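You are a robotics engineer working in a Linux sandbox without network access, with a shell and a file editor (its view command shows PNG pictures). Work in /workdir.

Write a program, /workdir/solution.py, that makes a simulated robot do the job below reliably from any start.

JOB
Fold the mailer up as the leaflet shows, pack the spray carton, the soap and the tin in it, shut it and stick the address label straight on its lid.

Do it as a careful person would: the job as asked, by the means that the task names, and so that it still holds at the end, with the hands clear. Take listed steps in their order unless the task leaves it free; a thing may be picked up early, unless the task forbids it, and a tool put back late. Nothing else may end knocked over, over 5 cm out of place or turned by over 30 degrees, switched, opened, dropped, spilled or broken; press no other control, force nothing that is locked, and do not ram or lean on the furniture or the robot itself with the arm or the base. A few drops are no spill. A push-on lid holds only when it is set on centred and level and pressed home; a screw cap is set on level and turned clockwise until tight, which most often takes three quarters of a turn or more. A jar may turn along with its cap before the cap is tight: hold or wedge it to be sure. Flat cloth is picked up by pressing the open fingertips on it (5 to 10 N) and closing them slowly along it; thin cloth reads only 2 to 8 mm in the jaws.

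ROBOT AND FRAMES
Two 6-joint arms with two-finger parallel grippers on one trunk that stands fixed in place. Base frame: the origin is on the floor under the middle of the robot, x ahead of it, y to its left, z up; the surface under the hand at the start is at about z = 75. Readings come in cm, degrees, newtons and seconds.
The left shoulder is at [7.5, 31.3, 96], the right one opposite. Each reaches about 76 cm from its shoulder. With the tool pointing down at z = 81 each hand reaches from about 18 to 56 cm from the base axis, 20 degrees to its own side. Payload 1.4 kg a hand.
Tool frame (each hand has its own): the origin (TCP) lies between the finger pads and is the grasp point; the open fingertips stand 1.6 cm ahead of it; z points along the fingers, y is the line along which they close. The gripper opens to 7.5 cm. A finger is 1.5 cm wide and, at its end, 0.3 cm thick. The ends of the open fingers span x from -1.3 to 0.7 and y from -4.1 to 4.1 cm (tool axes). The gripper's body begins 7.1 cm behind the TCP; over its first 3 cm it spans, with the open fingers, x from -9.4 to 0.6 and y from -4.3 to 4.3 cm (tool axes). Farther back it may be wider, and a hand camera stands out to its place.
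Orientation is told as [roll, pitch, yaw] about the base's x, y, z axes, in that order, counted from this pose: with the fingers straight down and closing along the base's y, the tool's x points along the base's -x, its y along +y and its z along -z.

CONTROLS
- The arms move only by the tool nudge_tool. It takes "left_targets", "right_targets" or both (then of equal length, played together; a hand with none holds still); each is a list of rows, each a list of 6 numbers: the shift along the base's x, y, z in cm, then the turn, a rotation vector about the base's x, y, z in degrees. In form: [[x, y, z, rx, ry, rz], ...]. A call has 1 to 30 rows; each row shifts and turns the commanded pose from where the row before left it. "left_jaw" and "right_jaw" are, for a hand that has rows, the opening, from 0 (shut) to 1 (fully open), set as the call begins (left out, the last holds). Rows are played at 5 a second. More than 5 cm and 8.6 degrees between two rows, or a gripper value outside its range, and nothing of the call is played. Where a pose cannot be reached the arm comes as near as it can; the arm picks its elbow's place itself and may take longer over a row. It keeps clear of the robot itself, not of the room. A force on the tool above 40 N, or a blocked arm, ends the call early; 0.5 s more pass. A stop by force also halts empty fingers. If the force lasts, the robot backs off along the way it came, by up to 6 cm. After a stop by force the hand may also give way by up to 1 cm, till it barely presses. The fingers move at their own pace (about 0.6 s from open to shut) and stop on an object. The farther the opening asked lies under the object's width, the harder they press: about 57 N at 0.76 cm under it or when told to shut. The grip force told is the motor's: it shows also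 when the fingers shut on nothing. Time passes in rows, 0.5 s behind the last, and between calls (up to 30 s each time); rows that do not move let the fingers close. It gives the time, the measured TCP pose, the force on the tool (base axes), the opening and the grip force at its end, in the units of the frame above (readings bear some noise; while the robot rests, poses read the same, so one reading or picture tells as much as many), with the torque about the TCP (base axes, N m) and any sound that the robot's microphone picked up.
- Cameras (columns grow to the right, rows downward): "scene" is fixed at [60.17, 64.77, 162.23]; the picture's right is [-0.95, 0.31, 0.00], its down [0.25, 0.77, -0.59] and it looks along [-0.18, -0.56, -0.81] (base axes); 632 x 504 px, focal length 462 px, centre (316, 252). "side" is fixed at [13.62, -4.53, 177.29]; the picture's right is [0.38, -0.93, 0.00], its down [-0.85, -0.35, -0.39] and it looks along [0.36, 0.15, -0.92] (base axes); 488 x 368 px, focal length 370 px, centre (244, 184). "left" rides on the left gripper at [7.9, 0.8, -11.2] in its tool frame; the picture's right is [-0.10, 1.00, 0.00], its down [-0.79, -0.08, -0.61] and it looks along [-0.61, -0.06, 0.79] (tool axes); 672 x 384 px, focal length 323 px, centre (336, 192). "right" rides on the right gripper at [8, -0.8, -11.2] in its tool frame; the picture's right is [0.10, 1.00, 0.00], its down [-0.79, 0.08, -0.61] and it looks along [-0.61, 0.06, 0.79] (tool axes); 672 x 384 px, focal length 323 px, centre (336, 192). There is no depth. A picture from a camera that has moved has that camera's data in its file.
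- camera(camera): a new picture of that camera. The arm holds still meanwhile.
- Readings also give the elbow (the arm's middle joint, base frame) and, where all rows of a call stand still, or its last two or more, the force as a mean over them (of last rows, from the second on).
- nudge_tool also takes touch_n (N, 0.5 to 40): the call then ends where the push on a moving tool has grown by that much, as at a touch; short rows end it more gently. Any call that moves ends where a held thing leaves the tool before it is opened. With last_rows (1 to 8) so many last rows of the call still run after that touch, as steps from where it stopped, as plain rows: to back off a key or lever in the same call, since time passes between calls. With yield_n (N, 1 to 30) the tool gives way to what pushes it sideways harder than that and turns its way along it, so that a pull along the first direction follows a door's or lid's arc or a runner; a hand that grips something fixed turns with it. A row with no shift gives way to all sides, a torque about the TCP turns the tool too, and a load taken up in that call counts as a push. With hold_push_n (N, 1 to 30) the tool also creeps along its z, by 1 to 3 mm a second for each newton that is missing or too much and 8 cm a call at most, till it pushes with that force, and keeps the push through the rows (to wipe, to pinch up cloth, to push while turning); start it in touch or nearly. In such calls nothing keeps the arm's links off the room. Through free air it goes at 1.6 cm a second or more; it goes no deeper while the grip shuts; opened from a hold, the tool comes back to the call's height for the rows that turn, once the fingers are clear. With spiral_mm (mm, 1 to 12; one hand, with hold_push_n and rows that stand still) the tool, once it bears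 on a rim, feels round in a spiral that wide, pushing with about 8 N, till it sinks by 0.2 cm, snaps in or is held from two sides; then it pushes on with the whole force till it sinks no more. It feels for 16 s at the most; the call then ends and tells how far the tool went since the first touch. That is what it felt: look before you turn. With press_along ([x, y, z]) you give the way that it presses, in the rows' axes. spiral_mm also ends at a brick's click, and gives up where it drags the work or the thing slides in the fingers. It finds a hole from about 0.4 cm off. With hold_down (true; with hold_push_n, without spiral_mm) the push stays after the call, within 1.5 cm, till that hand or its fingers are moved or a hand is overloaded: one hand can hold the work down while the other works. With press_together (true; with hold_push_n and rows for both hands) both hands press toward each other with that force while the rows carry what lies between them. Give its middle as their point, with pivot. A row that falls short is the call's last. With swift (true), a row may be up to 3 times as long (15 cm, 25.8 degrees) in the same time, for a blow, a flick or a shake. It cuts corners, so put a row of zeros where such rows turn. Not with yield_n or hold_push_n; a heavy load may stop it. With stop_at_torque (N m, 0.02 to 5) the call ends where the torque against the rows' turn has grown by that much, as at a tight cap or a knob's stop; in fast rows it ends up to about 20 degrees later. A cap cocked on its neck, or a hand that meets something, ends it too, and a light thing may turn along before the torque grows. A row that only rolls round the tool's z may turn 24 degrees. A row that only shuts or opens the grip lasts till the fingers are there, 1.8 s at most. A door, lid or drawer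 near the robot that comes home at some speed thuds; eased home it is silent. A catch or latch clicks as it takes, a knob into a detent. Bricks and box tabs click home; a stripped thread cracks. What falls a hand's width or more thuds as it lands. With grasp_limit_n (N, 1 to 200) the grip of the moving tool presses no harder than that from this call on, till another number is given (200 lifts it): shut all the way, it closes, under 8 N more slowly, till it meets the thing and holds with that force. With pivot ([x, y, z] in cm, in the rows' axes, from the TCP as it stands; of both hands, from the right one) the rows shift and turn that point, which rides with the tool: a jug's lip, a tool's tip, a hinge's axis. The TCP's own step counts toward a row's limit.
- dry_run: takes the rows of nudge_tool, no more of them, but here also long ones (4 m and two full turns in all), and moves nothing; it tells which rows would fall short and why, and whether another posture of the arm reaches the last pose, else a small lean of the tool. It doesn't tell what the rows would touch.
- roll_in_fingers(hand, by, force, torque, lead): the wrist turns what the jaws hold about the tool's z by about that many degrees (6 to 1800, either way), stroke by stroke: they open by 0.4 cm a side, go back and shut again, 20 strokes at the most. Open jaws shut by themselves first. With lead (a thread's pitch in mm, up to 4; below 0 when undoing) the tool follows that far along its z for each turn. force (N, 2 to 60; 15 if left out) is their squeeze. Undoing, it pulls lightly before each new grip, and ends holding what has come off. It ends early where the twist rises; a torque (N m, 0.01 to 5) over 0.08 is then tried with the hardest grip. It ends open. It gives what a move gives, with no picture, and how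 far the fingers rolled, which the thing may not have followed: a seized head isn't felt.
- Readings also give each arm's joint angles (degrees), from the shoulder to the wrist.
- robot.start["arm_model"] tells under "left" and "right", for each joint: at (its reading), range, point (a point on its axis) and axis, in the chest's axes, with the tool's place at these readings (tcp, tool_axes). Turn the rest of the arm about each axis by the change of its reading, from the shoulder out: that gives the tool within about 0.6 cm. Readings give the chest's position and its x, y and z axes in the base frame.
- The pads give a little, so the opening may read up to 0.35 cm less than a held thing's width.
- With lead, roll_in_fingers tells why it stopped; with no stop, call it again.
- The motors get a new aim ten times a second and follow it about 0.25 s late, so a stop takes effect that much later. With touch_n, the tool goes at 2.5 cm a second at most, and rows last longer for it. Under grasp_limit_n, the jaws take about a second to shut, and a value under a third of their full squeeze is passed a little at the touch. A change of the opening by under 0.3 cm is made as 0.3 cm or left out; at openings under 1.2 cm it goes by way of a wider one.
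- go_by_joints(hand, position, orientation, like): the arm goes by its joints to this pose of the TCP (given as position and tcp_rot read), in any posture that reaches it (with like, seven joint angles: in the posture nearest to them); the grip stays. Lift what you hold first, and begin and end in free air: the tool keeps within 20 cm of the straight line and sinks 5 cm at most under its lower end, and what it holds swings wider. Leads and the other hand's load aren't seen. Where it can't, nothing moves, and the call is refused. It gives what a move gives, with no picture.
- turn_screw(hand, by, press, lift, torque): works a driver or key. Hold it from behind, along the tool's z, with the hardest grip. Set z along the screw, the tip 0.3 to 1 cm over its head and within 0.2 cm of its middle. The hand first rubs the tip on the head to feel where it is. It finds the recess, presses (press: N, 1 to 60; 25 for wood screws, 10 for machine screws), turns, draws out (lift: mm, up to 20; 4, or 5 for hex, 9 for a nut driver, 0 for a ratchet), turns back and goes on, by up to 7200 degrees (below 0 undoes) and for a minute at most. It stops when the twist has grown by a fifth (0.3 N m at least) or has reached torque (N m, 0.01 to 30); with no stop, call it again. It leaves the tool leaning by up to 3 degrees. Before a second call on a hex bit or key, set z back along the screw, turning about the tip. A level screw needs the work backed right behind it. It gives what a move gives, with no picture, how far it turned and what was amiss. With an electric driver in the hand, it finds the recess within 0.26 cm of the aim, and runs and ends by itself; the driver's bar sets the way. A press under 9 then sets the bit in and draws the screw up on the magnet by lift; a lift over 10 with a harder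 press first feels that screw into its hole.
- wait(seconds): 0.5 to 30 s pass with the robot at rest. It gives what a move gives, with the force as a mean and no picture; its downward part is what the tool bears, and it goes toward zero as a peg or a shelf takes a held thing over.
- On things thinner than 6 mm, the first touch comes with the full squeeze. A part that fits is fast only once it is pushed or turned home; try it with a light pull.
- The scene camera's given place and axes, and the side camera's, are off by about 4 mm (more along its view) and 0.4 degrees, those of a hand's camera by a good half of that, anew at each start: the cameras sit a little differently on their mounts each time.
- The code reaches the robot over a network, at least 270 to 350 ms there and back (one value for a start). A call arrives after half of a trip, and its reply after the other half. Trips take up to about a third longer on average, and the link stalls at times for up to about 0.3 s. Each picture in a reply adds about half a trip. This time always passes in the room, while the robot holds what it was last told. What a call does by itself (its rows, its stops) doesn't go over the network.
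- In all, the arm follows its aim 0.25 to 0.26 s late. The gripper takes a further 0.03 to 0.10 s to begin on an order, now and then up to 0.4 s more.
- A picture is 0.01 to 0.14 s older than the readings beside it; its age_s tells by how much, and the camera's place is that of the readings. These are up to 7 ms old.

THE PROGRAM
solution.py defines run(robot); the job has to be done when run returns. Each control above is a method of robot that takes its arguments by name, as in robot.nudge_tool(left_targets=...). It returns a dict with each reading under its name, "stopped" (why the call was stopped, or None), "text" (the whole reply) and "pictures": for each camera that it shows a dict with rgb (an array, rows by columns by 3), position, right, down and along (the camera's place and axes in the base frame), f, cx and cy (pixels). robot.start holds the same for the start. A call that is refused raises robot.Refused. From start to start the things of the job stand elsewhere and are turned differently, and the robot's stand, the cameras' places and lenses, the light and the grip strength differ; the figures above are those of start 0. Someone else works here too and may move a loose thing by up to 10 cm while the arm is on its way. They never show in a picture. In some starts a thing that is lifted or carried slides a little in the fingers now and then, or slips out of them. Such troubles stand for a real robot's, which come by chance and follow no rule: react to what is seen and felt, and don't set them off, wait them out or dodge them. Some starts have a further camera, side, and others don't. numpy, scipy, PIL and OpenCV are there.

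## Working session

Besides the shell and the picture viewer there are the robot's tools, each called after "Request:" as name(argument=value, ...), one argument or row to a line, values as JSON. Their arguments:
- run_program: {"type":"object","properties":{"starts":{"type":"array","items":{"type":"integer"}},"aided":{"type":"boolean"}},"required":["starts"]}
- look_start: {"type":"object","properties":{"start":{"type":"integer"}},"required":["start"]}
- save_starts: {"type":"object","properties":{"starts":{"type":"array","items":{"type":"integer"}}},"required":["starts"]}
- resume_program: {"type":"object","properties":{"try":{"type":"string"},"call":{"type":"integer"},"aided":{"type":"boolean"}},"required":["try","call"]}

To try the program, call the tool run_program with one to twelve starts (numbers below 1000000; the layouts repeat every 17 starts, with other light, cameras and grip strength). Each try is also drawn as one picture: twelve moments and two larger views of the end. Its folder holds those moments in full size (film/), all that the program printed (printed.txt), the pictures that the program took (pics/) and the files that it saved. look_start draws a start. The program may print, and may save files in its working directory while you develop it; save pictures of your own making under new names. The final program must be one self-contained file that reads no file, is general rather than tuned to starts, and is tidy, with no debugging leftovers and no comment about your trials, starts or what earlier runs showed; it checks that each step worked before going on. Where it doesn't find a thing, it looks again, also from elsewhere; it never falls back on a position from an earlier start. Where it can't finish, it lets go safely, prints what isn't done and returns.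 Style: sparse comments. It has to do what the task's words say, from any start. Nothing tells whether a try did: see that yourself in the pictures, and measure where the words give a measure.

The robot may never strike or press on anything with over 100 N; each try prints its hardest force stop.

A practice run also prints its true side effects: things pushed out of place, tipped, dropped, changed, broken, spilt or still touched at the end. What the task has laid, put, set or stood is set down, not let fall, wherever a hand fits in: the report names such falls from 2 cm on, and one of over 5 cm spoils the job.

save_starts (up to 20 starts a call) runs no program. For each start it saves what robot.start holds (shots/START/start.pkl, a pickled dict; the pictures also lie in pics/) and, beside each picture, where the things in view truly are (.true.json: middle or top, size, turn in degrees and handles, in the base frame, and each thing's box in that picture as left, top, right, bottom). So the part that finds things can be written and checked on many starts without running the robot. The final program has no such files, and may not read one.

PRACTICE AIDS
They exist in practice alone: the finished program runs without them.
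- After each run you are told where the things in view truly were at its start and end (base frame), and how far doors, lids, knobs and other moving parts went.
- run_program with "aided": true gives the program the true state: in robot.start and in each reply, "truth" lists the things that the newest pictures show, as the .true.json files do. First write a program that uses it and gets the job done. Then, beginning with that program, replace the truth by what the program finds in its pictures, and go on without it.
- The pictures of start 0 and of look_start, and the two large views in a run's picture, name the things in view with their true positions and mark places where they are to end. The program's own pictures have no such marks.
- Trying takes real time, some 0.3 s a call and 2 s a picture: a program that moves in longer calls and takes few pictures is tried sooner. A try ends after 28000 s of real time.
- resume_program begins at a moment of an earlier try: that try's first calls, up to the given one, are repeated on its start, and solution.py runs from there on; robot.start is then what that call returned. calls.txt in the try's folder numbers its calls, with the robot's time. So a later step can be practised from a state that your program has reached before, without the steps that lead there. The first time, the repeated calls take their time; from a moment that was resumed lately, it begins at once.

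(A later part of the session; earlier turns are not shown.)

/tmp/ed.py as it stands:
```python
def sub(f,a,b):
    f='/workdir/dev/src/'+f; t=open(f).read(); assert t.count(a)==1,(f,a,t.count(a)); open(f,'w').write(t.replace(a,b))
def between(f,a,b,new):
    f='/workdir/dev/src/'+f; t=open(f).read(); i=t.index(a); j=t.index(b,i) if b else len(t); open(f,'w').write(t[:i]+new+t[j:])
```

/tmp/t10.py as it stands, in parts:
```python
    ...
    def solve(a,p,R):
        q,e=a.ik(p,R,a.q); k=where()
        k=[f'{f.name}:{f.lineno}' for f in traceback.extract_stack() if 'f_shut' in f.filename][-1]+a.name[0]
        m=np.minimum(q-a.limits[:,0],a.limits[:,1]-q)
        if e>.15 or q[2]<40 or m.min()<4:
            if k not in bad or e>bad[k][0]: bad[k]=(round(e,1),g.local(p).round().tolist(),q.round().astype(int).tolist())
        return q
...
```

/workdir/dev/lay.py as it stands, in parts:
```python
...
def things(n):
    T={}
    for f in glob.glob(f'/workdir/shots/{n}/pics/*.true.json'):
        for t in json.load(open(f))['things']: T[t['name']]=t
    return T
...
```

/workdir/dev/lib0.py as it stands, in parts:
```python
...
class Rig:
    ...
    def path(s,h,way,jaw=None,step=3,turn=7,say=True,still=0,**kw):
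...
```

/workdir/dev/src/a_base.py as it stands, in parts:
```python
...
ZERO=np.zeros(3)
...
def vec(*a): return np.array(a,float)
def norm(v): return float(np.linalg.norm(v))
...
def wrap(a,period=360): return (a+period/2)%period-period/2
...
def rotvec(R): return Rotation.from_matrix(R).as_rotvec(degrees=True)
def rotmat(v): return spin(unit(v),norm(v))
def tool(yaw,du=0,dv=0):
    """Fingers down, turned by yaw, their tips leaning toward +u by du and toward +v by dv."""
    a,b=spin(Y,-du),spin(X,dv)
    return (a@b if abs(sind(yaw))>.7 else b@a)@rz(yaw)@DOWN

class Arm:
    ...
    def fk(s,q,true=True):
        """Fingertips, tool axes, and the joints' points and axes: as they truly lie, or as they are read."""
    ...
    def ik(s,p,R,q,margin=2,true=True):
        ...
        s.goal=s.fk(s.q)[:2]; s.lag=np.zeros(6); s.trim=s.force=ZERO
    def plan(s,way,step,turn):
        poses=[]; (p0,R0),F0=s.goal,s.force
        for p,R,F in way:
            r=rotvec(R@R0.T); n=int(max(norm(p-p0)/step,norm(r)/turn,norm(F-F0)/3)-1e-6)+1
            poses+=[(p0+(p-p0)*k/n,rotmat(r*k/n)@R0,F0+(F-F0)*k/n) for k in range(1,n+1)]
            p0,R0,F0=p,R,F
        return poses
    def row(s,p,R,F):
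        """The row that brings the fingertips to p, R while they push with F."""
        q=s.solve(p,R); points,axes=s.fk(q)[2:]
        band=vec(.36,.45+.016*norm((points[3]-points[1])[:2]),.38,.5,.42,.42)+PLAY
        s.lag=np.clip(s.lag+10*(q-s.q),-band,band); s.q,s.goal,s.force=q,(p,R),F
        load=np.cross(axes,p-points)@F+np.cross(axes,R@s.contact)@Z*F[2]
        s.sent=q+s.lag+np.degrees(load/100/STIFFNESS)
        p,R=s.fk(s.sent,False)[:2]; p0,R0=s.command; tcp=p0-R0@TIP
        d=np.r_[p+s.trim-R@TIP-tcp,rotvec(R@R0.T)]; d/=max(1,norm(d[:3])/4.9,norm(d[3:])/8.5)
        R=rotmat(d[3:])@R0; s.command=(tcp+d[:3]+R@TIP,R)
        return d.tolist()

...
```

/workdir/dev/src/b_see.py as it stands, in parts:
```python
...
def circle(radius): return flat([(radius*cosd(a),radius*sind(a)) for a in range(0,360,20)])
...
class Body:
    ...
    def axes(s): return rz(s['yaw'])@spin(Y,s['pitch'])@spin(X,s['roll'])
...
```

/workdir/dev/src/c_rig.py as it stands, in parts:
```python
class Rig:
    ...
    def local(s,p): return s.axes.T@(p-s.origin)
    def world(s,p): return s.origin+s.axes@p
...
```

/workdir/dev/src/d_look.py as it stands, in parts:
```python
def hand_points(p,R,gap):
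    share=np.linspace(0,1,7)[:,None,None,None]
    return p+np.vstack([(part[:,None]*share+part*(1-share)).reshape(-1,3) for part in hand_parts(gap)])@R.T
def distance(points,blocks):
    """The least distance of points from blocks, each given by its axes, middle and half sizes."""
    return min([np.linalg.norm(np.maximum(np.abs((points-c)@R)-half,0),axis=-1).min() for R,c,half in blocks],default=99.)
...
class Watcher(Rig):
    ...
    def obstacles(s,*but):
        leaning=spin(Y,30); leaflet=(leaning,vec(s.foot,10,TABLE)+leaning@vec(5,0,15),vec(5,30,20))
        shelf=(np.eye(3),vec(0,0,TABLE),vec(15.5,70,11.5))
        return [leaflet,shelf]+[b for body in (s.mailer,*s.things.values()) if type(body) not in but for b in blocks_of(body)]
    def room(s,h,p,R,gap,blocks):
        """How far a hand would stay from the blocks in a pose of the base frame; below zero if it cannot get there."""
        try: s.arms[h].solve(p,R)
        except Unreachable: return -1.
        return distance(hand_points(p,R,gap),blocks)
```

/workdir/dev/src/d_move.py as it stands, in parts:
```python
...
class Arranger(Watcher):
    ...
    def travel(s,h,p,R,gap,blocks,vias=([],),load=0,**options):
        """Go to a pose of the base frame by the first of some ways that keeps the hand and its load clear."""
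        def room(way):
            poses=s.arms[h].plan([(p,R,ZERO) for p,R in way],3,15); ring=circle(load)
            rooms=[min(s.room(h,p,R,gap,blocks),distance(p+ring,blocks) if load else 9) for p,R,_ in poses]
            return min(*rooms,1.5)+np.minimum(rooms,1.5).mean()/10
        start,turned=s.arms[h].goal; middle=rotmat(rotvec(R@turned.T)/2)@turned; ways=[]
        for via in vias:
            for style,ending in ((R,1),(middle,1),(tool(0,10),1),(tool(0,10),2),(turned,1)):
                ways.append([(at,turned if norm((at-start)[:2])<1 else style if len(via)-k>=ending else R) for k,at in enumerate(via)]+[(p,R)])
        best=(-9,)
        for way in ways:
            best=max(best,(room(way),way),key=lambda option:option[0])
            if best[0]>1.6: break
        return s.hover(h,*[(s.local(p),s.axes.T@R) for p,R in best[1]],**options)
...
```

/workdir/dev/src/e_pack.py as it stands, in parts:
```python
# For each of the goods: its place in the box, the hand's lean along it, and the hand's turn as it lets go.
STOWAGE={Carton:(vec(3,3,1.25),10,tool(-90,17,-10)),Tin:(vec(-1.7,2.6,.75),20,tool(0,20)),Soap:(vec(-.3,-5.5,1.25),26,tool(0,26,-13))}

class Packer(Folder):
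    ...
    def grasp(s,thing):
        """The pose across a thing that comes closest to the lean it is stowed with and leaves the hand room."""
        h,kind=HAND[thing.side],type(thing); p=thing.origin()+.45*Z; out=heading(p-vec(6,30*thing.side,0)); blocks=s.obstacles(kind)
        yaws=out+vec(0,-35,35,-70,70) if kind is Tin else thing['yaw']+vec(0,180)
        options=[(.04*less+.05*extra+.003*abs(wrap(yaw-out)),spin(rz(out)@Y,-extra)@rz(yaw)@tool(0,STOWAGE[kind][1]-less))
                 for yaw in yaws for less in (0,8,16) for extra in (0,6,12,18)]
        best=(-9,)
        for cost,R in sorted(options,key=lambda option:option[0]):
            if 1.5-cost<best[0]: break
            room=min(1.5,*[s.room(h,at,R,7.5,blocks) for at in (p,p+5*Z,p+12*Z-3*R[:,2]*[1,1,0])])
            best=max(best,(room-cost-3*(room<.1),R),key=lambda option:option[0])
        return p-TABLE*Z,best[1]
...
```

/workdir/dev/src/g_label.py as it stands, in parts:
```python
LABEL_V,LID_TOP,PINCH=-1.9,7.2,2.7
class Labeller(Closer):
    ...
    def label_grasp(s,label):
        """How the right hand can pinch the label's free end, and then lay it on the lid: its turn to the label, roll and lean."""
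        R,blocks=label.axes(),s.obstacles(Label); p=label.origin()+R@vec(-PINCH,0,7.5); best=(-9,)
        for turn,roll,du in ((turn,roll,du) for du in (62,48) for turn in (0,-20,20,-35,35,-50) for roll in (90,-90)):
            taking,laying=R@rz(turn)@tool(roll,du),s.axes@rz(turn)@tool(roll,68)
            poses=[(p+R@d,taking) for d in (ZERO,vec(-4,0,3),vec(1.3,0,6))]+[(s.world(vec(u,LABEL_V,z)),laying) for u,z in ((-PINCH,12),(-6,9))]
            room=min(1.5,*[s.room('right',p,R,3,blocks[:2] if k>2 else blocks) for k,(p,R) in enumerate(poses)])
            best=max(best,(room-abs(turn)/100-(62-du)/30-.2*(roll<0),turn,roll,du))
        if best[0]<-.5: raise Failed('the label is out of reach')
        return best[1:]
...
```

View /workdir/runs/099_start56/film.png

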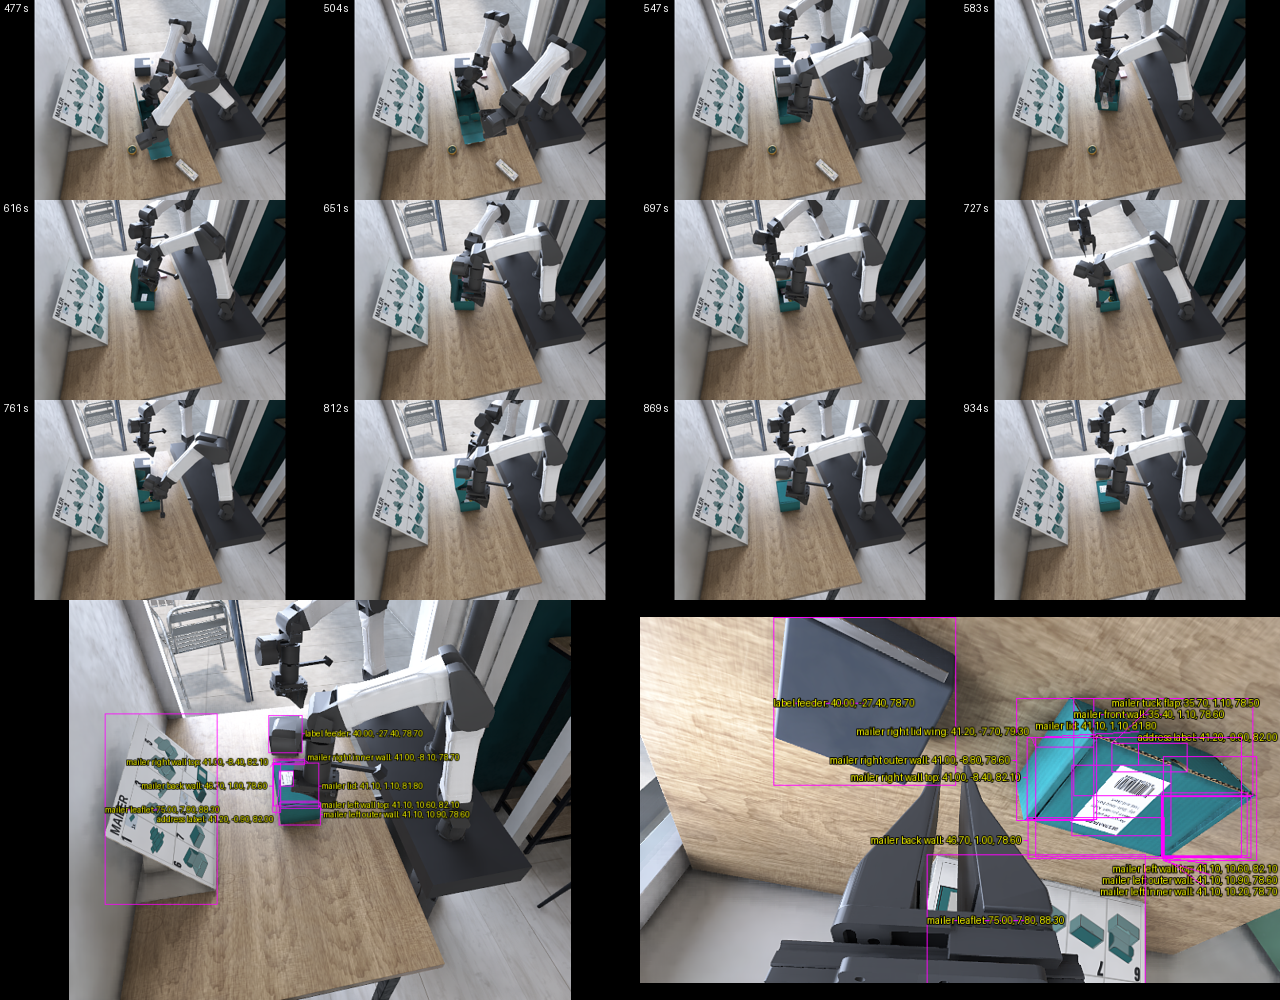

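```bash
cd /workdir; python3 dev/o.py 99 56 374: v | cut -c1-150; cat runs/099_start56/printed.txt | tail -5; ls runs/099_start56
```

```text
### 099_start56
#374 grip r 4.65 15.9
#375 L21 r [26.7 -19.7 3.8] e [-0.2 -0.5 0.1] F [0 0 -3] g 4.65 |
#376 L10 r [-1.3 -5.5 11.5] e [-0.1 -0.3 -0.4] F [-3 -7 -1] g 4.56 |
 @380 L29 at [41.8 0.1 -12.7] err [-0.4 -0 0.3] 712 0.78
#381 L29 r [-0.3 -5.5 3.2] e [0.1 -0.2 -0.2] F [0 1 2] g 4.56 |
#382 L29 r [-0.3 -5.5 1] e [0.1 -0.3 0.9] F [-1 0 4] g 4.56 |
#383 grip r 5.25 0.1 @=(42.1, 0.1, -12, 0) lid=-1
#384 L30 r [-3 -8.5 13] e [-0.2 0.2 0.5] F [4 5 0] g 5.28 | @=(42.1, 0.0, -12, 0)
#385 L87 r [-1 -22.8 18] e [-0.2 -0.1 0] F [0 0 -1] g 5.28 |
== place_box (41, 1) call 385 t 663 | @42.1,0.0,-12
#386 L188 l [-4 12 12] e [0.2 -0.3 0.4] F [1 0 1] g 4.5 |
#386 L188 r [-4 -12 12] e [0.1 0.3 0.1] F [0 -1 1] g 4.47 |
 @390 L188 at [41.8 -0 -12.3] err [-0.3 -0 -0.3] 855 0.82
#391 L189 l [1 9.5 4.5] e [0.1 0.2 -0.1] F [-3 0 2] g 4.5 |
#391 L189 r [1 -9.5 4.5] e [-0.1 -0.4 -0.1] F [-1 -2 0] g 4.47 |
#392 grip l 0.9 26.7 @=(42.2, 0.3, -12, 0)
#393 grip r 0.9 27.5 @=(42.1, 0.1, -13, 0) rinn=91
#394 L181 l [1.2 9.5 4.4] e [-0 -0.1 -0] F [-3 0 4] g 0.9 |
#394 L181 r [1.1 -9.3 4.5] e [0.1 0.1 0] F [-1 -5 3] g 0.9 |
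#395 L179 l [-1.8 10.3 4.4] e [-0.2 -0.1 -0] F [2 0 0] g 0.9 | @=(41.2, 1.1, 0, 0)
#395 L179 r [2 -8 4.5] e [-0.1 0.1 0] F [0 2 3] g 0.9 |
#396 L181 l [1.2 9.5 4.4] e [-0.2 -0 0] F [1 0 -2] g 2.61 | ltop=89 rtop=88
#396 L181 r [1.1 -9.3 4.5] e [0.1 0.2 0.2] F [1 2 0] g 2.61 |
#397 L182 l [-5 14 13] e [-0.2 0.1 -0.2] F [-3 1 -2] g 2.61 |
#397 L182 r [-5 -14 13] e [-0.1 0.1 0.2] F [-6 -3 -2] g 2.61 |
#398 L87 l [-6 22 18] e [-0.2 0 -0.3] F [-4 0 -3] g 2.61 |
#398 L87 r [-6 -22 18] e [-0.2 0.1 0] F [-6 -2 -3] g 2.61 |
 @402 L183 at [40.7 1.2 -0.6] err [-0.5 0.1 -0.6] 1413 0.89
== fold_wings call 402 t 686 | rinn=91 rtop=88 @41.2,1.1,0
#403 L10 r [5.6 -11 19.5] e [-0.3 0.6 -0.1] F [-7 -1 -2] g 5.01 |
#404 L10 r [5.6 -3.4 16.8] e [0.1 -0.2 0.1] F [1 0 1] g 5.01 |
#405 grip r 0.24 54.2 lid=0
#406 L15 r [5.6 -3.4 16.8] e [0.2 -0.2 -0.1] F [0 -2 7] g 0.24 |
 @410 L27 at [40.6 1.3 0.1] err [-0.6 0.2 0.1] 1134 0.79 rtop:94/88
#411 L10 l [9.6 12.6 13.6] e [0 -0.5 0.3] F [7 1 0] g 4.71 |
#412 L21 l [4.1 7.1 13.6] e [-0.5 -0.8 0.1] F [-3 1 1] g 4.71 | lwin=121
#413 L23 l [4.2 5.7 13.6] e [-0.1 -0.3 0] F [-3 1 1] g 3.12 | @=(41.1, 1.2, 0, 0) lwin=142
#414 L23 l [5 4.7 13.6] e [-0 0.2 -0.1] F [-4 5 1] g 1.56 | @=(41.0, 1.3, 0, 0) lwin=164
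#415 L24 l [2 4.7 13.6] e [0.2 0.1 0.2] F [5 0 -1] g 7.5 | lwin=88
#416 L25 l [3 18 18] e [-0 0.5 -0.6] F [-5 -3 -2] g 7.5 |
 @420 L27 at [40.8 1.3 0.3] err [-0.2 0 0.3] 909 0.9 rtop:94/88
#421 L10 l [5.6 11 19.5] e [0.1 0.1 -0.3] F [-6 1 -1] g 5.01 |
#422 L10 l [5.6 3.4 16.8] e [0.1 0.1 -0.1] F [1 0 2] g 5.01 |
#423 grip l 0.24 54.3 @=(41.1, 1.3, 0, 0) tuck=1
#424 L15 l [5.6 3.4 16.8] e [-0 0.1 -0.3] F [0 1 8] g 0.24 | tuck=0
#425 L13 r [5.5 -3.6 16.8] e [0.2 0.1 -0] F [-6 -2 0] g 0.24 |
#426 grip r 4.65 0.0
#427 L13 r [7 -19 19] e [0.1 -0.3 0.1] F [-7 3 -2] g 4.65 | front=90 lid=-1
 @431 L27 at [40.8 1.4 -0.2] err [-0.3 0.1 -0.2] 1160 0.92 rtop:94/88
#432 L10 r [9.6 -12.6 13.6] e [0 0.1 0.6] F [7 0 1] g 4.65 |
#433 L21 r [4.1 -7.1 13.6] e [-0.6 0.9 0.1] F [-4 -2 0] g 4.68 | rwin=123
#434 L23 r [4.2 -5.7 13.6] e [-0.1 0.6 -0] F [-1 -2 0] g 3.06 | @=(41.0, 1.2, 0, 0) rwin=146
#435 L23 r [5 -4.7 13.6] e [-0 -0.1 -0.1] F [-5 -5 0] g 1.59 | @=(41.0, 1.1, 0, 0) rwin=165
#436 L24 r [2 -4.7 13.6] e [0.3 0 0.1] F [4 0 0] g 7.47 | @=(41.0, 1.2, 0, 0) rwin=89 tuck=1
#437 L25 r [3 -18 18] e [0.1 -0.5 -0.5] F [-6 2 -1] g 7.47 | rwin=88
#438 L13 l [5.6 3.4 16.8] e [-0.1 -0.1 -0.1] F [0 1 2] g 0.21 |
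#439 grip l 4.71 0.0
#440 L13 l [7 19 19] e [-0.2 0.6 -0.3] F [-8 -2 -1] g 4.71 |
#441 L87 l [-6.1 22 18] e [-0.2 0.1 -0.1] F [-3 1 -2] g 4.71 |
#441 L87 r [-5.9 -22 18] e [-0.1 -0.1 -0.3] F [-3 -2 -2] g 7.47 |
 @445 L28 at [40.6 1.3 -0.6] err [-0.4 0.1 -0.6] 1422 0.79 rtop:94/88
== crease_tuck call 445 t 750 | lwin=88 rwin=88 @41.0,1.2,0
#446 L10 l [-5.6 7.5 10.6] e [-0 0.2 0.3] F [0 0 2] g 4.02 |
#447 L35 l [-5.6 5.5 5.6] e [-0.1 -0.1 -0] F [1 2 2] g 4.02 |
#448 grip l 0.24 53.9
#449 L15 l [-5.6 5.5 5.6] e [-0 0.1 -0.3] F [-2 0 10] g 0.24 |
 @453 L36 at [40.6 1.1 -0.6] err [-0.4 -0.1 -0.6] 1043 0.77 rtop:94/88
#454 L10 r [5 -5.9 27.1] e [-0.2 0.1 -0.4] F [-6 -3 -4] g 4.47 |
#455 L36 r [5.6 -2 22.5] e [-0 -0.1 -0.2] F [-5 -3 -2] g 4.47 |
#456 grip r 0.21 54.0
#457 L37 r [1.4 -2 19.5] e [0.2 -0.1 -0] F [0 -2 1] g 0.21 | back=89 lid=2 tuck=67
#458 L38 r [4.1 -2 18.6] e [0.2 -0 -0] F [-5 0 1] g 0.21 | @=(41.0, 1.1, 0, 0) back=86 lid=-8 tuck=89
#459 L38 r [6.7 -2 17.5] e [0.1 -0 0.2] F [-5 1 4] g 0.21 | back=84 lid=-19 tuck=103
#460 L38 r [9 -2 15.7] e [0.4 0 0.4] F [-4 0 4] g 0.21 | lid=-35 tuck=119
#462 L40 r [0.3 -2 19.1] e [0.3 -0.1 0.1] F [2 0 2] g 0.21 | @=(40.9, 1.1, -1, 1) back=91 front=91 lid=0 tuck=73
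#463 grip r 3.0 0.5 @=(40.9, 1.1, -1, 0) front=90 lid=-8 tuck=72
#464 L41 r [-3 -6 24] e [0.3 -0.6 -0.2] F [-4 -3 -3] g 3.0 | @=(40.9, 1.0, -1, 0)
#465 L42 l [-5.6 5.6 5.6] e [-0.1 -0.2 -0.2] F [-2 1 3] g 0.24 |
#466 grip l 3.54 0.0
#467 L42 l [-5 17 13] e [-0.2 0.2 -0.4] F [-2 -1 -1] g 3.54 |
#468 L87 l [-6.2 21.9 18] e [-0.1 0.1 -0.2] F [-4 2 -3] g 3.54 |
 @472 L43 at [40.5 1.1 -0.7] err [-0.4 0.1 0.3] 1327 0.87 rtop:94/88
== shut call 472 t 812 | lid=-8 tuck=72 @40.9,1.0,-1
#473 L10 r [6.1 -4 21.1] e [0.7 -0.4 1.5] F [2 1 2] g 5.61 |
#474 L54 r [5.3 -4 19.1] e [0.2 -0.3 0.1] F [-4 -3 -1] g 5.61 | lid=-7 tuck=85
#475 L54 r [3.7 -4 17.8] e [0.3 -0.2 0.3] F [1 -1 1] g 5.61 | lid=1 tuck=92
#476 L54 r [2.3 -4 16.2] e [-0.2 -0.2 0] F [4 1 3] g 5.61 | lid=12 tuck=103
#477 L55 r [1 -4 14] e [-0.3 -0 0.9] F [4 1 4] g 4.44 | @=(40.9, 1.1, -1, 0) lid=19 tuck=110
#478 L56 r [-2.5 -4 8.7] e [-0.7 0.1 -0.3] F [-1 -1 8] g 4.35 | @=(41.2, 1.2, 0, 0) lid=70 lwin=89 rwin=89 tuck=108
 @481 L57 at [40.7 1.3 -0.7] err [-0.5 0.1 -0.7] 998 0.94 rtop:94/88
#482 L10 l [-1 6 11.7] e [0.1 0.2 0.1] F [6 -2 -1] g 0.0 |
#483 L58 l [-1.7 6 10.2] e [-0.7 0.1 0.1] F [4 -1 4] g 0.0 | lid=71 tuck=107
#484 L59 r [-3.4 -4 10.5] e [0.2 -0.4 -0] F [-3 -2 0] g 5.04 | @=(41.1, 1.1, -1, 0) lid=72 linn=91 tuck=102
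#485 L59 r [-3 -20 15] e [0.3 -0.2 0.3] F [1 1 -1] g 6.03 | front=89
#486 L60 l [-2.1 6 9] e [-0.7 0.1 -0] F [1 3 10] g 0.0 | lid=79 tuck=99
#487 L60 l [-2.3 6 7.8] e [-0.5 0.2 1] F [0 3 16] g 0.0 | lid=80 tuck=98
#488 L60 l [-2.3 6 7.2] e [-0.5 0.2 1.4] F [-3 4 21] g 0.0 |
#489 L60 l [-2.3 6 7.2] e [-0.9 0.4 0.7] F [-1 4 27] g 0.0 | lid=81
#491 L61 l [-2.3 6 13] e [-0.2 -0 0.2] F [-1 -1 -3] g 0.0 | @=(41.1, 1.1, 0, 0) lid=91 tuck=88
#492 L87 l [-6.3 21.9 18] e [-0.1 -0.1 -0.3] F [-4 0 -1] g 0.0 |
#492 L87 r [-5.7 -22.1 18] e [0.2 0.1 0] F [-2 -1 0] g 6.03 |
 @496 L62 at [40.7 1.2 -0.6] err [-0.4 0.1 -0.6] 1621 0.92 rtop:94/88 rwin:84/89
== take_label call 496 t 869 | lid=91 tuck=88 @41.1,1.1,0
#497 L10 r [-10.2 -27.6 15] e [0.6 0.1 0.3] F [3 1 2] g 7.5 |
 @498 addre [35.2 -26.8 -6.4] err [-0.5 0.2 -0.4] 70 1.0
#499 L10 r [-11.8 -27.4 10.5] e [0.1 0 0.3] F [3 2 0] g 3.0 |
 @500 addre [35.1 -26.8 -6.3] err [-0.6 0.2 -0.3] 66 1.0
#501 L10 r [-5.2 0 7.5] e [-0 -0.4 -0.1] F [-2 2 3] g 3.0 |
#502 L22 r [-2.7 -0 7.5] e [-0.1 -0.1 -0.1] F [-4 0 2] g 3.0 |
#503 grip r 0.03 51.5
#504 L23 r [-2.3 -0 9.5] e [0.1 0 0.1] F [0 1 -3] g 0.03 |
#505 L23 r [-1.4 0 13.5] e [-0 -0.2 -0.1] F [0 0 -3] g 0.03 |
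== stick_label call 505 t 889 | @41.1,1.1,0
#506 L10 r [-2.7 -1.9 12.2] e [0 0.1 -0.2] F [0 -4 2] g 0.03 |
#507 L10 l [1 12 17] e [-0.1 0 -0.4] F [-7 3 -2] g 7.5 |
 @511 L29 at [40.7 1.1 -0.4] err [-0.4 0 -0.4] 995 0.8 rtop:94/88 rwin:84/89 lbear:84/90
#512 L10 r [-2.5 -1.9 10.2] e [0.1 -0.1 0] F [-1 1 2] g 0.03 |
#513 L30 r [-2.7 -1.9 7.6] e [-0.1 0.1 -0.1] F [2 0 2] g 0.03 |
#515 L10 l [2.3 -1.9 8.7] e [-0 0 -0.3] F [-6 4 -1] g 0.0 |
#516 L31 l [2.3 -1.9 7.2] e [0.1 -0.1 0.3] F [1 0 12] g 0.0 |
#517 L32 r [-2.7 -1.9 8.1] e [0 0 -0.1] F [0 1 -2] g 1.02 |
#518 L32 r [-4 -1.9 8.1] e [-0 0.3 0.2] F [2 3 -3] g 1.02 |
#519 L32 r [-6.5 -1.9 8.7] e [-0.2 0.2 0] F [1 1 -2] g 1.02 |
#520 L33 r [-4 -14 16] e [-0 -0.2 -0.3] F [-3 -1 -1] g 1.02 |
#522 L35 l [2.3 -1.9 8.7] e [-0.3 0 0.1] F [0 0 -3] g 0.0 |
#523 L35 l [2.3 -1.9 7.2] e [-0 -0 0.3] F [1 1 12] g 0.0 |
#524 L35 l [0 -1.9 8.7] e [0 -0.1 0.4] F [6 -3 -1] g 0.0 |
#525 L35 l [0 -1.9 7.2] e [0 -0.1 0.2] F [0 1 10] g 0.0 |
#526 L35 l [-2.6 -1.9 8.7] e [0.1 -0.2 0.5] F [5 -2 0] g 0.0 |
#527 L35 l [-2.6 -1.9 7.2] e [-0.1 0.1 0.1] F [0 0 12] g 0.0 |
#528 L14 l [-2.6 2.1 12.9] e [0.1 -0.2 0.5] F [2 -1 -2] g 0.0 |
#529 L87 l [-6.1 22 18] e [-0.1 0.1 0.1] F [-6 0 -2] g 0.0 |
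#529 L87 r [-5.9 -22 18] e [-0 -0.1 -0.2] F [-3 0 -2] g 1.02 |
== end call 531 t 933 real 538 | @41.1,1.1,0
calls.txt
film
film.png
hist.pkl
log.pkl
o.txt
pics
printed.txt
solution.py
```

```bash
cd /workdir; ls runs/099_start56/pics | grep png | tr '\n' ' '; cat dev/mont.py; cat /tmp/t8.py
```

```text
343_scene.png 344_side.png 345_left.png 346_right.png 350_scene.png 351_side.png 352_left.png 353_right.png 376_scene.png 377_side.png 378_left.png 379_right.png 382_left.png 384_left.png 391_scene.png 392_side.png 393_left.png 394_right.png 402_left.png 404_left.png 410_scene.png 411_side.png 412_left.png 413_right.png 421_right.png 423_right.png 429_scene.png 430_side.png 431_left.png 432_right.png 439_scene.png 440_side.png 441_left.png 442_right.png 451_scene.png 452_side.png 453_left.png 454_right.png 459_scene.png 460_side.png 461_left.png 462_right.png 469_scene.png 470_side.png 471_left.png 472_right.png 480_scene.png 481_side.png 482_left.png 483_right.png 494_scene.png 495_side.png 496_left.png 497_right.png 502_scene.png 503_side.png 504_left.png 505_right.png 522_scene.png 523_side.png 524_left.png 525_right.png 532_scene.png 533_side.png 534_left.png 546_scene.png 547_side.png 548_left.png 549_right.png 551_right.png 553_right.png 561_scene.png 562_side.png 563_left.png 564_right.png 567_left.png 574_right.png 583_left.png 584_right.png import sys,glob,os,numpy as np,cv2
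# usage: mont.py run cols scale [ids...] ; pictures of a run in one sheet
run=sorted(glob.glob(f'/workdir/runs/{sys.argv[1]}*'))[-1] if sys.argv[1]!='last' else sorted(glob.glob('/workdir/runs/*'),key=os.path.getmtime)[-1]
cols=int(sys.argv[2]); sc=float(sys.argv[3])
fs=sorted(f for f in glob.glob(run+'/pics/*.png') if not os.path.basename(f).startswith('000'))
sel=sys.argv[4:]
for a in list(sel):
    if a in('scene','side','left','right'): fs=[f for f in fs if a in os.path.basename(f)]; sel.remove(a)
    elif ':' in a: i,j=a.split(':'); fs=fs[int(i or 0):int(j) if j else None]; sel.remove(a)
if sel: fs=[f for f in fs if str(int(os.path.basename(f).split('_')[0])) in sel]
W,H=int(672*sc),int((504 if any('scene' in f for f in fs) else 384)*sc)
ims=[]
for f in fs:
    im=cv2.imread(f); n=os.path.basename(f)[:-4]
    im=(255*(im/255.)**0.8).astype(np.uint8)
    im=cv2.resize(im,None,fx=sc,fy=sc,interpolation=cv2.INTER_AREA if sc<1 else cv2.INTER_CUBIC)
    c=np.zeros((H,W,3),np.uint8); im=im[:H,:W]; c[:im.shape[0],:im.shape[1]]=im
    cv2.putText(c,n,(4,16),0,.55,(0,0,255),2); ims.append(c)
while len(ims)%cols: ims.append(ims[0]*0)
cv2.imwrite('/tmp/m.png',np.vstack([np.hstack(ims[i:i+cols]) for i in range(0,len(ims),cols)]))
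print(run,len(fs))
import sys; sys.path.insert(0,'/workdir/dev')
from dry2 import *
import main
for n in map(int,sys.argv[1:] or range(17)):
    g=fake(n); g.table=np.ones((160,264),'u1'); g.table[:18]=0; g.foot=g.mailer['x']+36; g.find=lambda kind,v,near:g.things.__setitem__(kind,g.things[kind].posed(dict(x=near[0],y=near[1]))) or g.things[kind]
    g.holds=lambda k:True; t0=time.time(); L=g.steps(); loc=g.locate
    r=attempt(g,L[1:3]); g.adopt(g.mailer.posed(dict(x=g.packing[0],y=g.packing[1],yaw=0,front=90,back=90,**{})));g.mailer.pose.update({(k,s):90 for k in('outer','top','inner','front ear','back ear') for s in SIDES})
    worst={}
    def rec(p,R,h,gap):
        d=distance(hand_points(p,R,gap),g.obstacles(*g.skip)); k=g.stage; worst[k]=min(worst.get(k,9),round(d,1))
    per=g.perform
    def perf(plans,options,*a):
        if any(f.name in('travel','park') for f in traceback.extract_stack()):
            for h,P in plans.items():
                for p,R,F in P: rec(p,R,h,4)
        return per(plans,options,*a)
    g.perform=perf
    for st in L[14:]:
        g.stage=st[0][:5]+getattr(st[-1],'name','')[:4]; g.skip=[st[1]] if st[0]=='pack' else [Label]*(st[0]=='stick_label')
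        if r=='ok': r=attempt(g,[st])
    print(n,r,getattr(g,'label_hold',''),{k:float(v) for k,v in worst.items() if v<1},round(time.time()-t0))
```

```bash
cd /workdir; python3 dev/mont.py 099_start56 3 0.7 393 412 431 441 442 452 453 523 524 548 583 584
```

```text
/workdir/runs/099_start56 12
```

View /tmp/m.png

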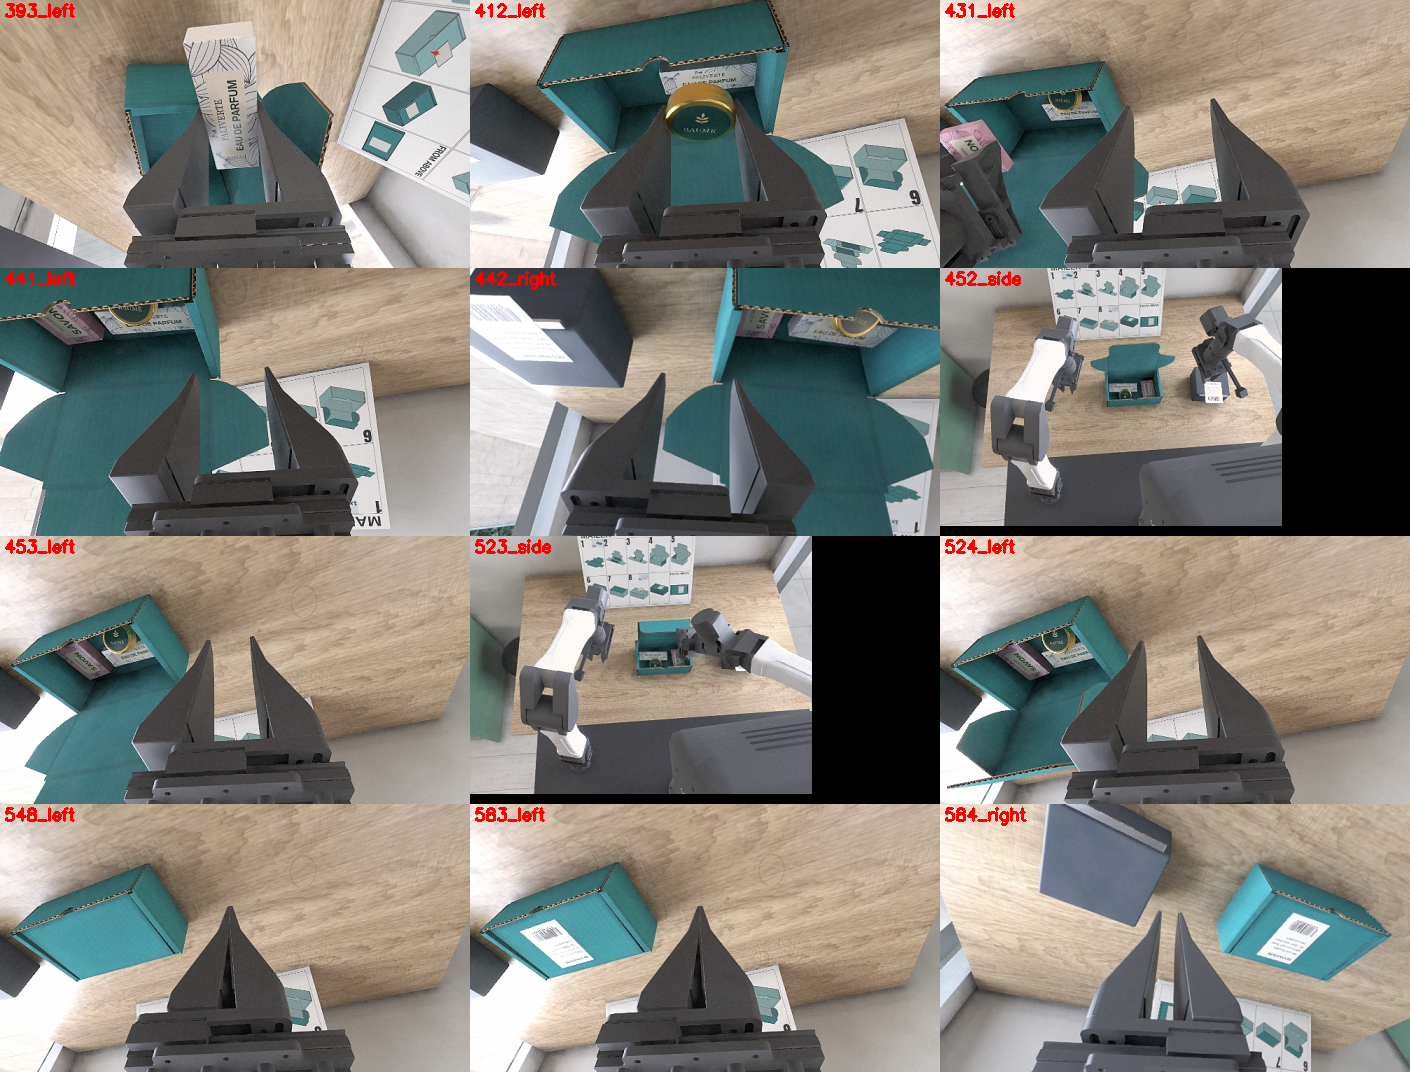

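```bash
cd /workdir; cat dev/dry2.py; cat > /tmp/d1.py <<'E'
import sys; sys.path.insert(0,'/workdir/dev')
import h,pickle
from main import *
H=pickle.load(open('/workdir/runs/099_start56/hist.pkl','rb')); i,g,T=H[330]
thing=g.things[Carton]; p,R=g.grasp(thing); print(p,rotvec(R@DOWN.T)); hd='left'; arm=g.arms[hd]
arm.goal=(p+(TABLE+3.3)*Z,R); arm.q=arm.solve(*arm.goal)
P,_,Rf=STOWAGE[Carton]; over=g.world(vec(2,3,11.5)); B=g.obstacles(Carton)
for via in ([g.world(vec(-2,20,z)) for z in(3.8,11.5)],):
    way=[(a,g.axes@Rf,ZERO) for a in via+[over]]
    for p,R,_ in arm.plan(way,3,15): print(np.round(g.local(p),1),round(g.room(hd,p,R,3.4,B),1),round(distance(p+circle(5.25),B),1),np.round(arm.ik(p,R,arm.q)[0]))
E
python3 /tmp/d1.py
```

```text
import sys; sys.path.insert(0,'/workdir/dev')
from h import *
from main import *
def fake(n,at=None,record=None):
    f=Fake(n); g=Job(f); p=true_pose(f.T); g.firm=set(); g.foot=80; g.edge=17; g.width=(-52,52); g.things={}
    for k in GOODS+(Label,):
        t=f.T[k.name]; g.things[k]=k(x=t['centre'][0],y=t['centre'][1],yaw=t['yaw']+90*(k==Label))
    g.adopt(Mailer(x=p['x'],y=p['y'],yaw=p['yaw']) if at is None else Mailer(x=at[0],y=at[1]))
    g.locate=lambda expected={},hands=None:g.adopt(g.mailer.posed({k:np.median(a) for k,a in expected.items()})) or g.mailer
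    g.look=lambda *a:[]; g.find=lambda kind,*a,**k:g.things[kind]
    send=g.send
    def snd(**k): r=send(**k); g.heard+='click'; return r
    g.send=snd; perform=g.perform
    def perf(plans,options,*a):
        if record:
            for h,P in plans.items():
                for p,R,F in P[::2]+P[-1:]: record(g,h,p,R,F,7.5*options.get(h+'_jaw',g.gap(h)/7.5))
        return perform(plans,options,*a)
    g.perform=perf; g.play({HAND[s]:[(g.local(vec(27,5+25*s,93)),tool(0))] for s in SIDES})
    return g
FOLD=Job.steps(None)[3:14]
def where(): return [f'{f.name}:{f.lineno}' for f in traceback.extract_stack() if '/src/' in f.filename and 'c_rig' not in f.filename][-1]
def attempt(g,L):
    for name,*a in L:
        try: getattr(g,name)(*a)
        except Failed as e: return f'{name}{a} '+[f'{f.name}:{f.lineno}' for f in traceback.extract_tb(e.__traceback__) if '/src/' in f.filename and 'c_rig' not in f.filename and 'a_base' not in f.filename and f.name!='hover'][-1]+f' {e}'
    return 'ok'
[30.67 48.98  0.45] [ 10.73  -5.82 122.65]
[-11.   36.9   3.8] 7.3 10.9 [-37.  22. 121.  41.  98. 103.]
[-10.   35.    3.8] -1.0 11.8 [-34.  21. 122.  43.  95. 116.]
[-9.  33.2  3.8] -1.0 12.8 [-32.  20. 124.  44.  91. 116.]
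[-8.  31.3  3.8] -1.0 12.5 [-29.  18. 126.  42.  87. 116.]
[-7.  29.4  3.8] -1.0 11.3 [-26.  16. 131.  40.  83. 116.]
[-6.  27.5  3.8] -1.0 10.1 [-23.  13. 136.  35.  79. 116.]
[-5.  25.6  3.8] -1.0 9.1 [-20.   9. 142.  29.  77. 116.]
[-4.  23.8  3.8] -1.0 8.2 [-15.   6. 149.  20.  76. 116.]
[-3.  21.9  3.8] -1.0 6.6 [ -9.   4. 156.   9.  79. 116.]
[-2.  20.   3.8] -1.0 4.7 [  2.   4. 164.  -7.  88. 116.]
[-2.  20.   6.4] -1.0 4.3 [  2.  -5. 162.   4.  88. 116.]
[-2.  20.   8.9] -1.0 4.2 [  1. -12. 159.  15.  88. 116.]
[-2.  20.  11.5] -1.0 4.2 [  1. -18. 156.  24.  88. 116.]
[-1.3 17.2 11.5] -1.0 2.3 [  9. -17. 157.  21.  93. 116.]
[-0.7 14.3 11.5] -1.0 1.1 [ 17. -15. 158.  17.  97. 116.]
[-0.  11.5 11.5] -1.0 0.5 [ 24. -12. 158.  13. 103. 116.]
[ 0.7  8.7 11.5] -1.0 0.0 [ 15.  -7. 152.  -1.  89.  56.]
[ 1.3  5.8 11.5] -1.0 0.2 [ 16.   9. 124.  20.  74.  -4.]
[ 2.   3.  11.5] -1.0 0.0 [ 26.  22. 101.  39.  82. -44.]
```

```bash
cd /workdir; python3 - <<'E'
import sys; sys.path.insert(0,'/tmp')
from ed import *
between('a_base.py','    def plan(s','    def row(s','''    def posture(s,p,R): return s.ik(p,R,s.q*(np.arange(6)<5))[0]
    def plan(s,way,step,turn):
        """Poses at even steps along a way. Wide turns go round the way that the wrist allows."""
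        poses=[]; (p0,R0),F0=s.goal,s.force
        for p,R,F in way:
            legs=[(p,R,F)]
            if norm(rotvec(R@R0.T))>110: legs.insert(0,((p+p0)/2,s.fk((s.posture(p0,R0)+s.posture(p,R))/2)[1],F0))
            for p,R,F in legs:
                r=rotvec(R@R0.T); n=int(max(norm(p-p0)/step,norm(r)/turn,norm(F-F0)/3)-1e-6)+1
                poses+=[(p0+(p-p0)*k/n,rotmat(r*k/n)@R0,F0+(F-F0)*k/n) for k in range(1,n+1)]
                p0,R0,F0=p,R,F
        return poses
''')
between('d_look.py','    def room(s',None,'''    def rooms(s,h,poses,gap,blocks):
        """How far a hand would stay from the blocks in a row of base frame poses; below zero from where it cannot follow."""
        arm=copy.copy(s.arms[h]); arm.q=arm.posture(*poses[0][:2]); rooms=np.full(len(poses),-1.)
        for k,(p,R,*_) in enumerate(poses):
            try: arm.q=arm.solve(p,R)
            except Unreachable: break
            rooms[k]=min(distance(hand_points(p,R,gap),blocks),1.5)
        return rooms
''')
sub('d_move.py','''            poses=s.arms[h].plan([(p,R,ZERO) for p,R in way],3,15); ring=circle(load)
            rooms=[min(s.room(h,p,R,gap,blocks),distance(p+ring,blocks) if load else 9) for p,R,_ in poses]
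            return min(*rooms,1.5)+np.minimum(rooms,1.5).mean()/10
        start,turned=s.arms[h].goal; middle=rotmat(rotvec(R@turned.T)/2)@turned; ways=[]
''','''            poses=arm.plan([(p,R,ZERO) for p,R in way],3,15); rooms=s.rooms(h,poses,gap,blocks)
            if load: rooms=np.minimum(rooms,[distance(p+circle(load),blocks) for p,_,_ in poses])
            return rooms.min()+rooms.mean()/10
        arm=s.arms[h]; start,turned=arm.goal; middle=arm.fk((arm.q+arm.posture(p,R))/2)[1]; ways=[]
''')
sub('d_move.py',"((R,1),(middle,1),(tool(0,10),1),(tool(0,10),2),(turned,1))","((R,1),(middle,2),(middle,1),(tool(0,10),1),(tool(0,10),2),(turned,1))")
sub('e_pack.py',"room=min(1.5,*[s.room(h,at,R,7.5,blocks) for at in (p,p+5*Z,p+12*Z-3*R[:,2]*[1,1,0])])","room=s.rooms(h,[(at,R) for at in (p,p+5*Z,p+12*Z-3*R[:,2]*[1,1,0])],7.5,blocks).min()")
sub('e_pack.py',".003*abs(wrap(yaw-out))",".003*abs(wrap(yaw-out)+20*(kind is Carton))")
sub('e_pack.py',"Carton:(vec(3,3,1.25)","Carton:(vec(3,2.6,1.25)")
sub('g_label.py','''            poses=[(p+R@d,taking) for d in (ZERO,vec(-4,0,3),vec(1.3,0,6))]+[(s.world(vec(u,LABEL_V,z)),laying) for u,z in ((-PINCH,12),(-6,9))]
            room=min(1.5,*[s.room('right',p,R,3,blocks[:2] if k>2 else blocks) for k,(p,R) in enumerate(poses)])
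''','''            room=min(*s.rooms('right',[(p+R@d,taking) for d in (ZERO,vec(-4,0,3),vec(1.3,0,6))],3,blocks),
                     *s.rooms('right',[(s.world(vec(u,LABEL_V,z)),laying) for u,z in ((-PINCH,12),(-6,9))],3,blocks[:2]))
''')
E
grep -n "\.room(" dev/src/*.py; time python3 /tmp/t8.py
```

```text
0 ok (0, 90) {} 9
1 ok (-20, 90) {} 9
2 ok (0, 90) {} 9
3 ok (0, 90) {} 9
4 ok (35, 90) {} 10
5 ok (0, 90) {} 10
6 ok (-35, 90) {} 14
7 ok (-20, 90) {} 10
8 ok (0, 90) {} 10
9 ok (0, 90) {} 10
10 ok (20, -90) {} 13
11 ok (-35, 90) {} 14
12 ok (0, 90) {} 11
13 ok (0, 90) {} 11
14 ok (0, 90) {} 10
15 ok (0, 90) {} 11
16 ok (20, -90) {} 11
real	3m3.693s
user	3m3.561s
sys	0m0.256s
```

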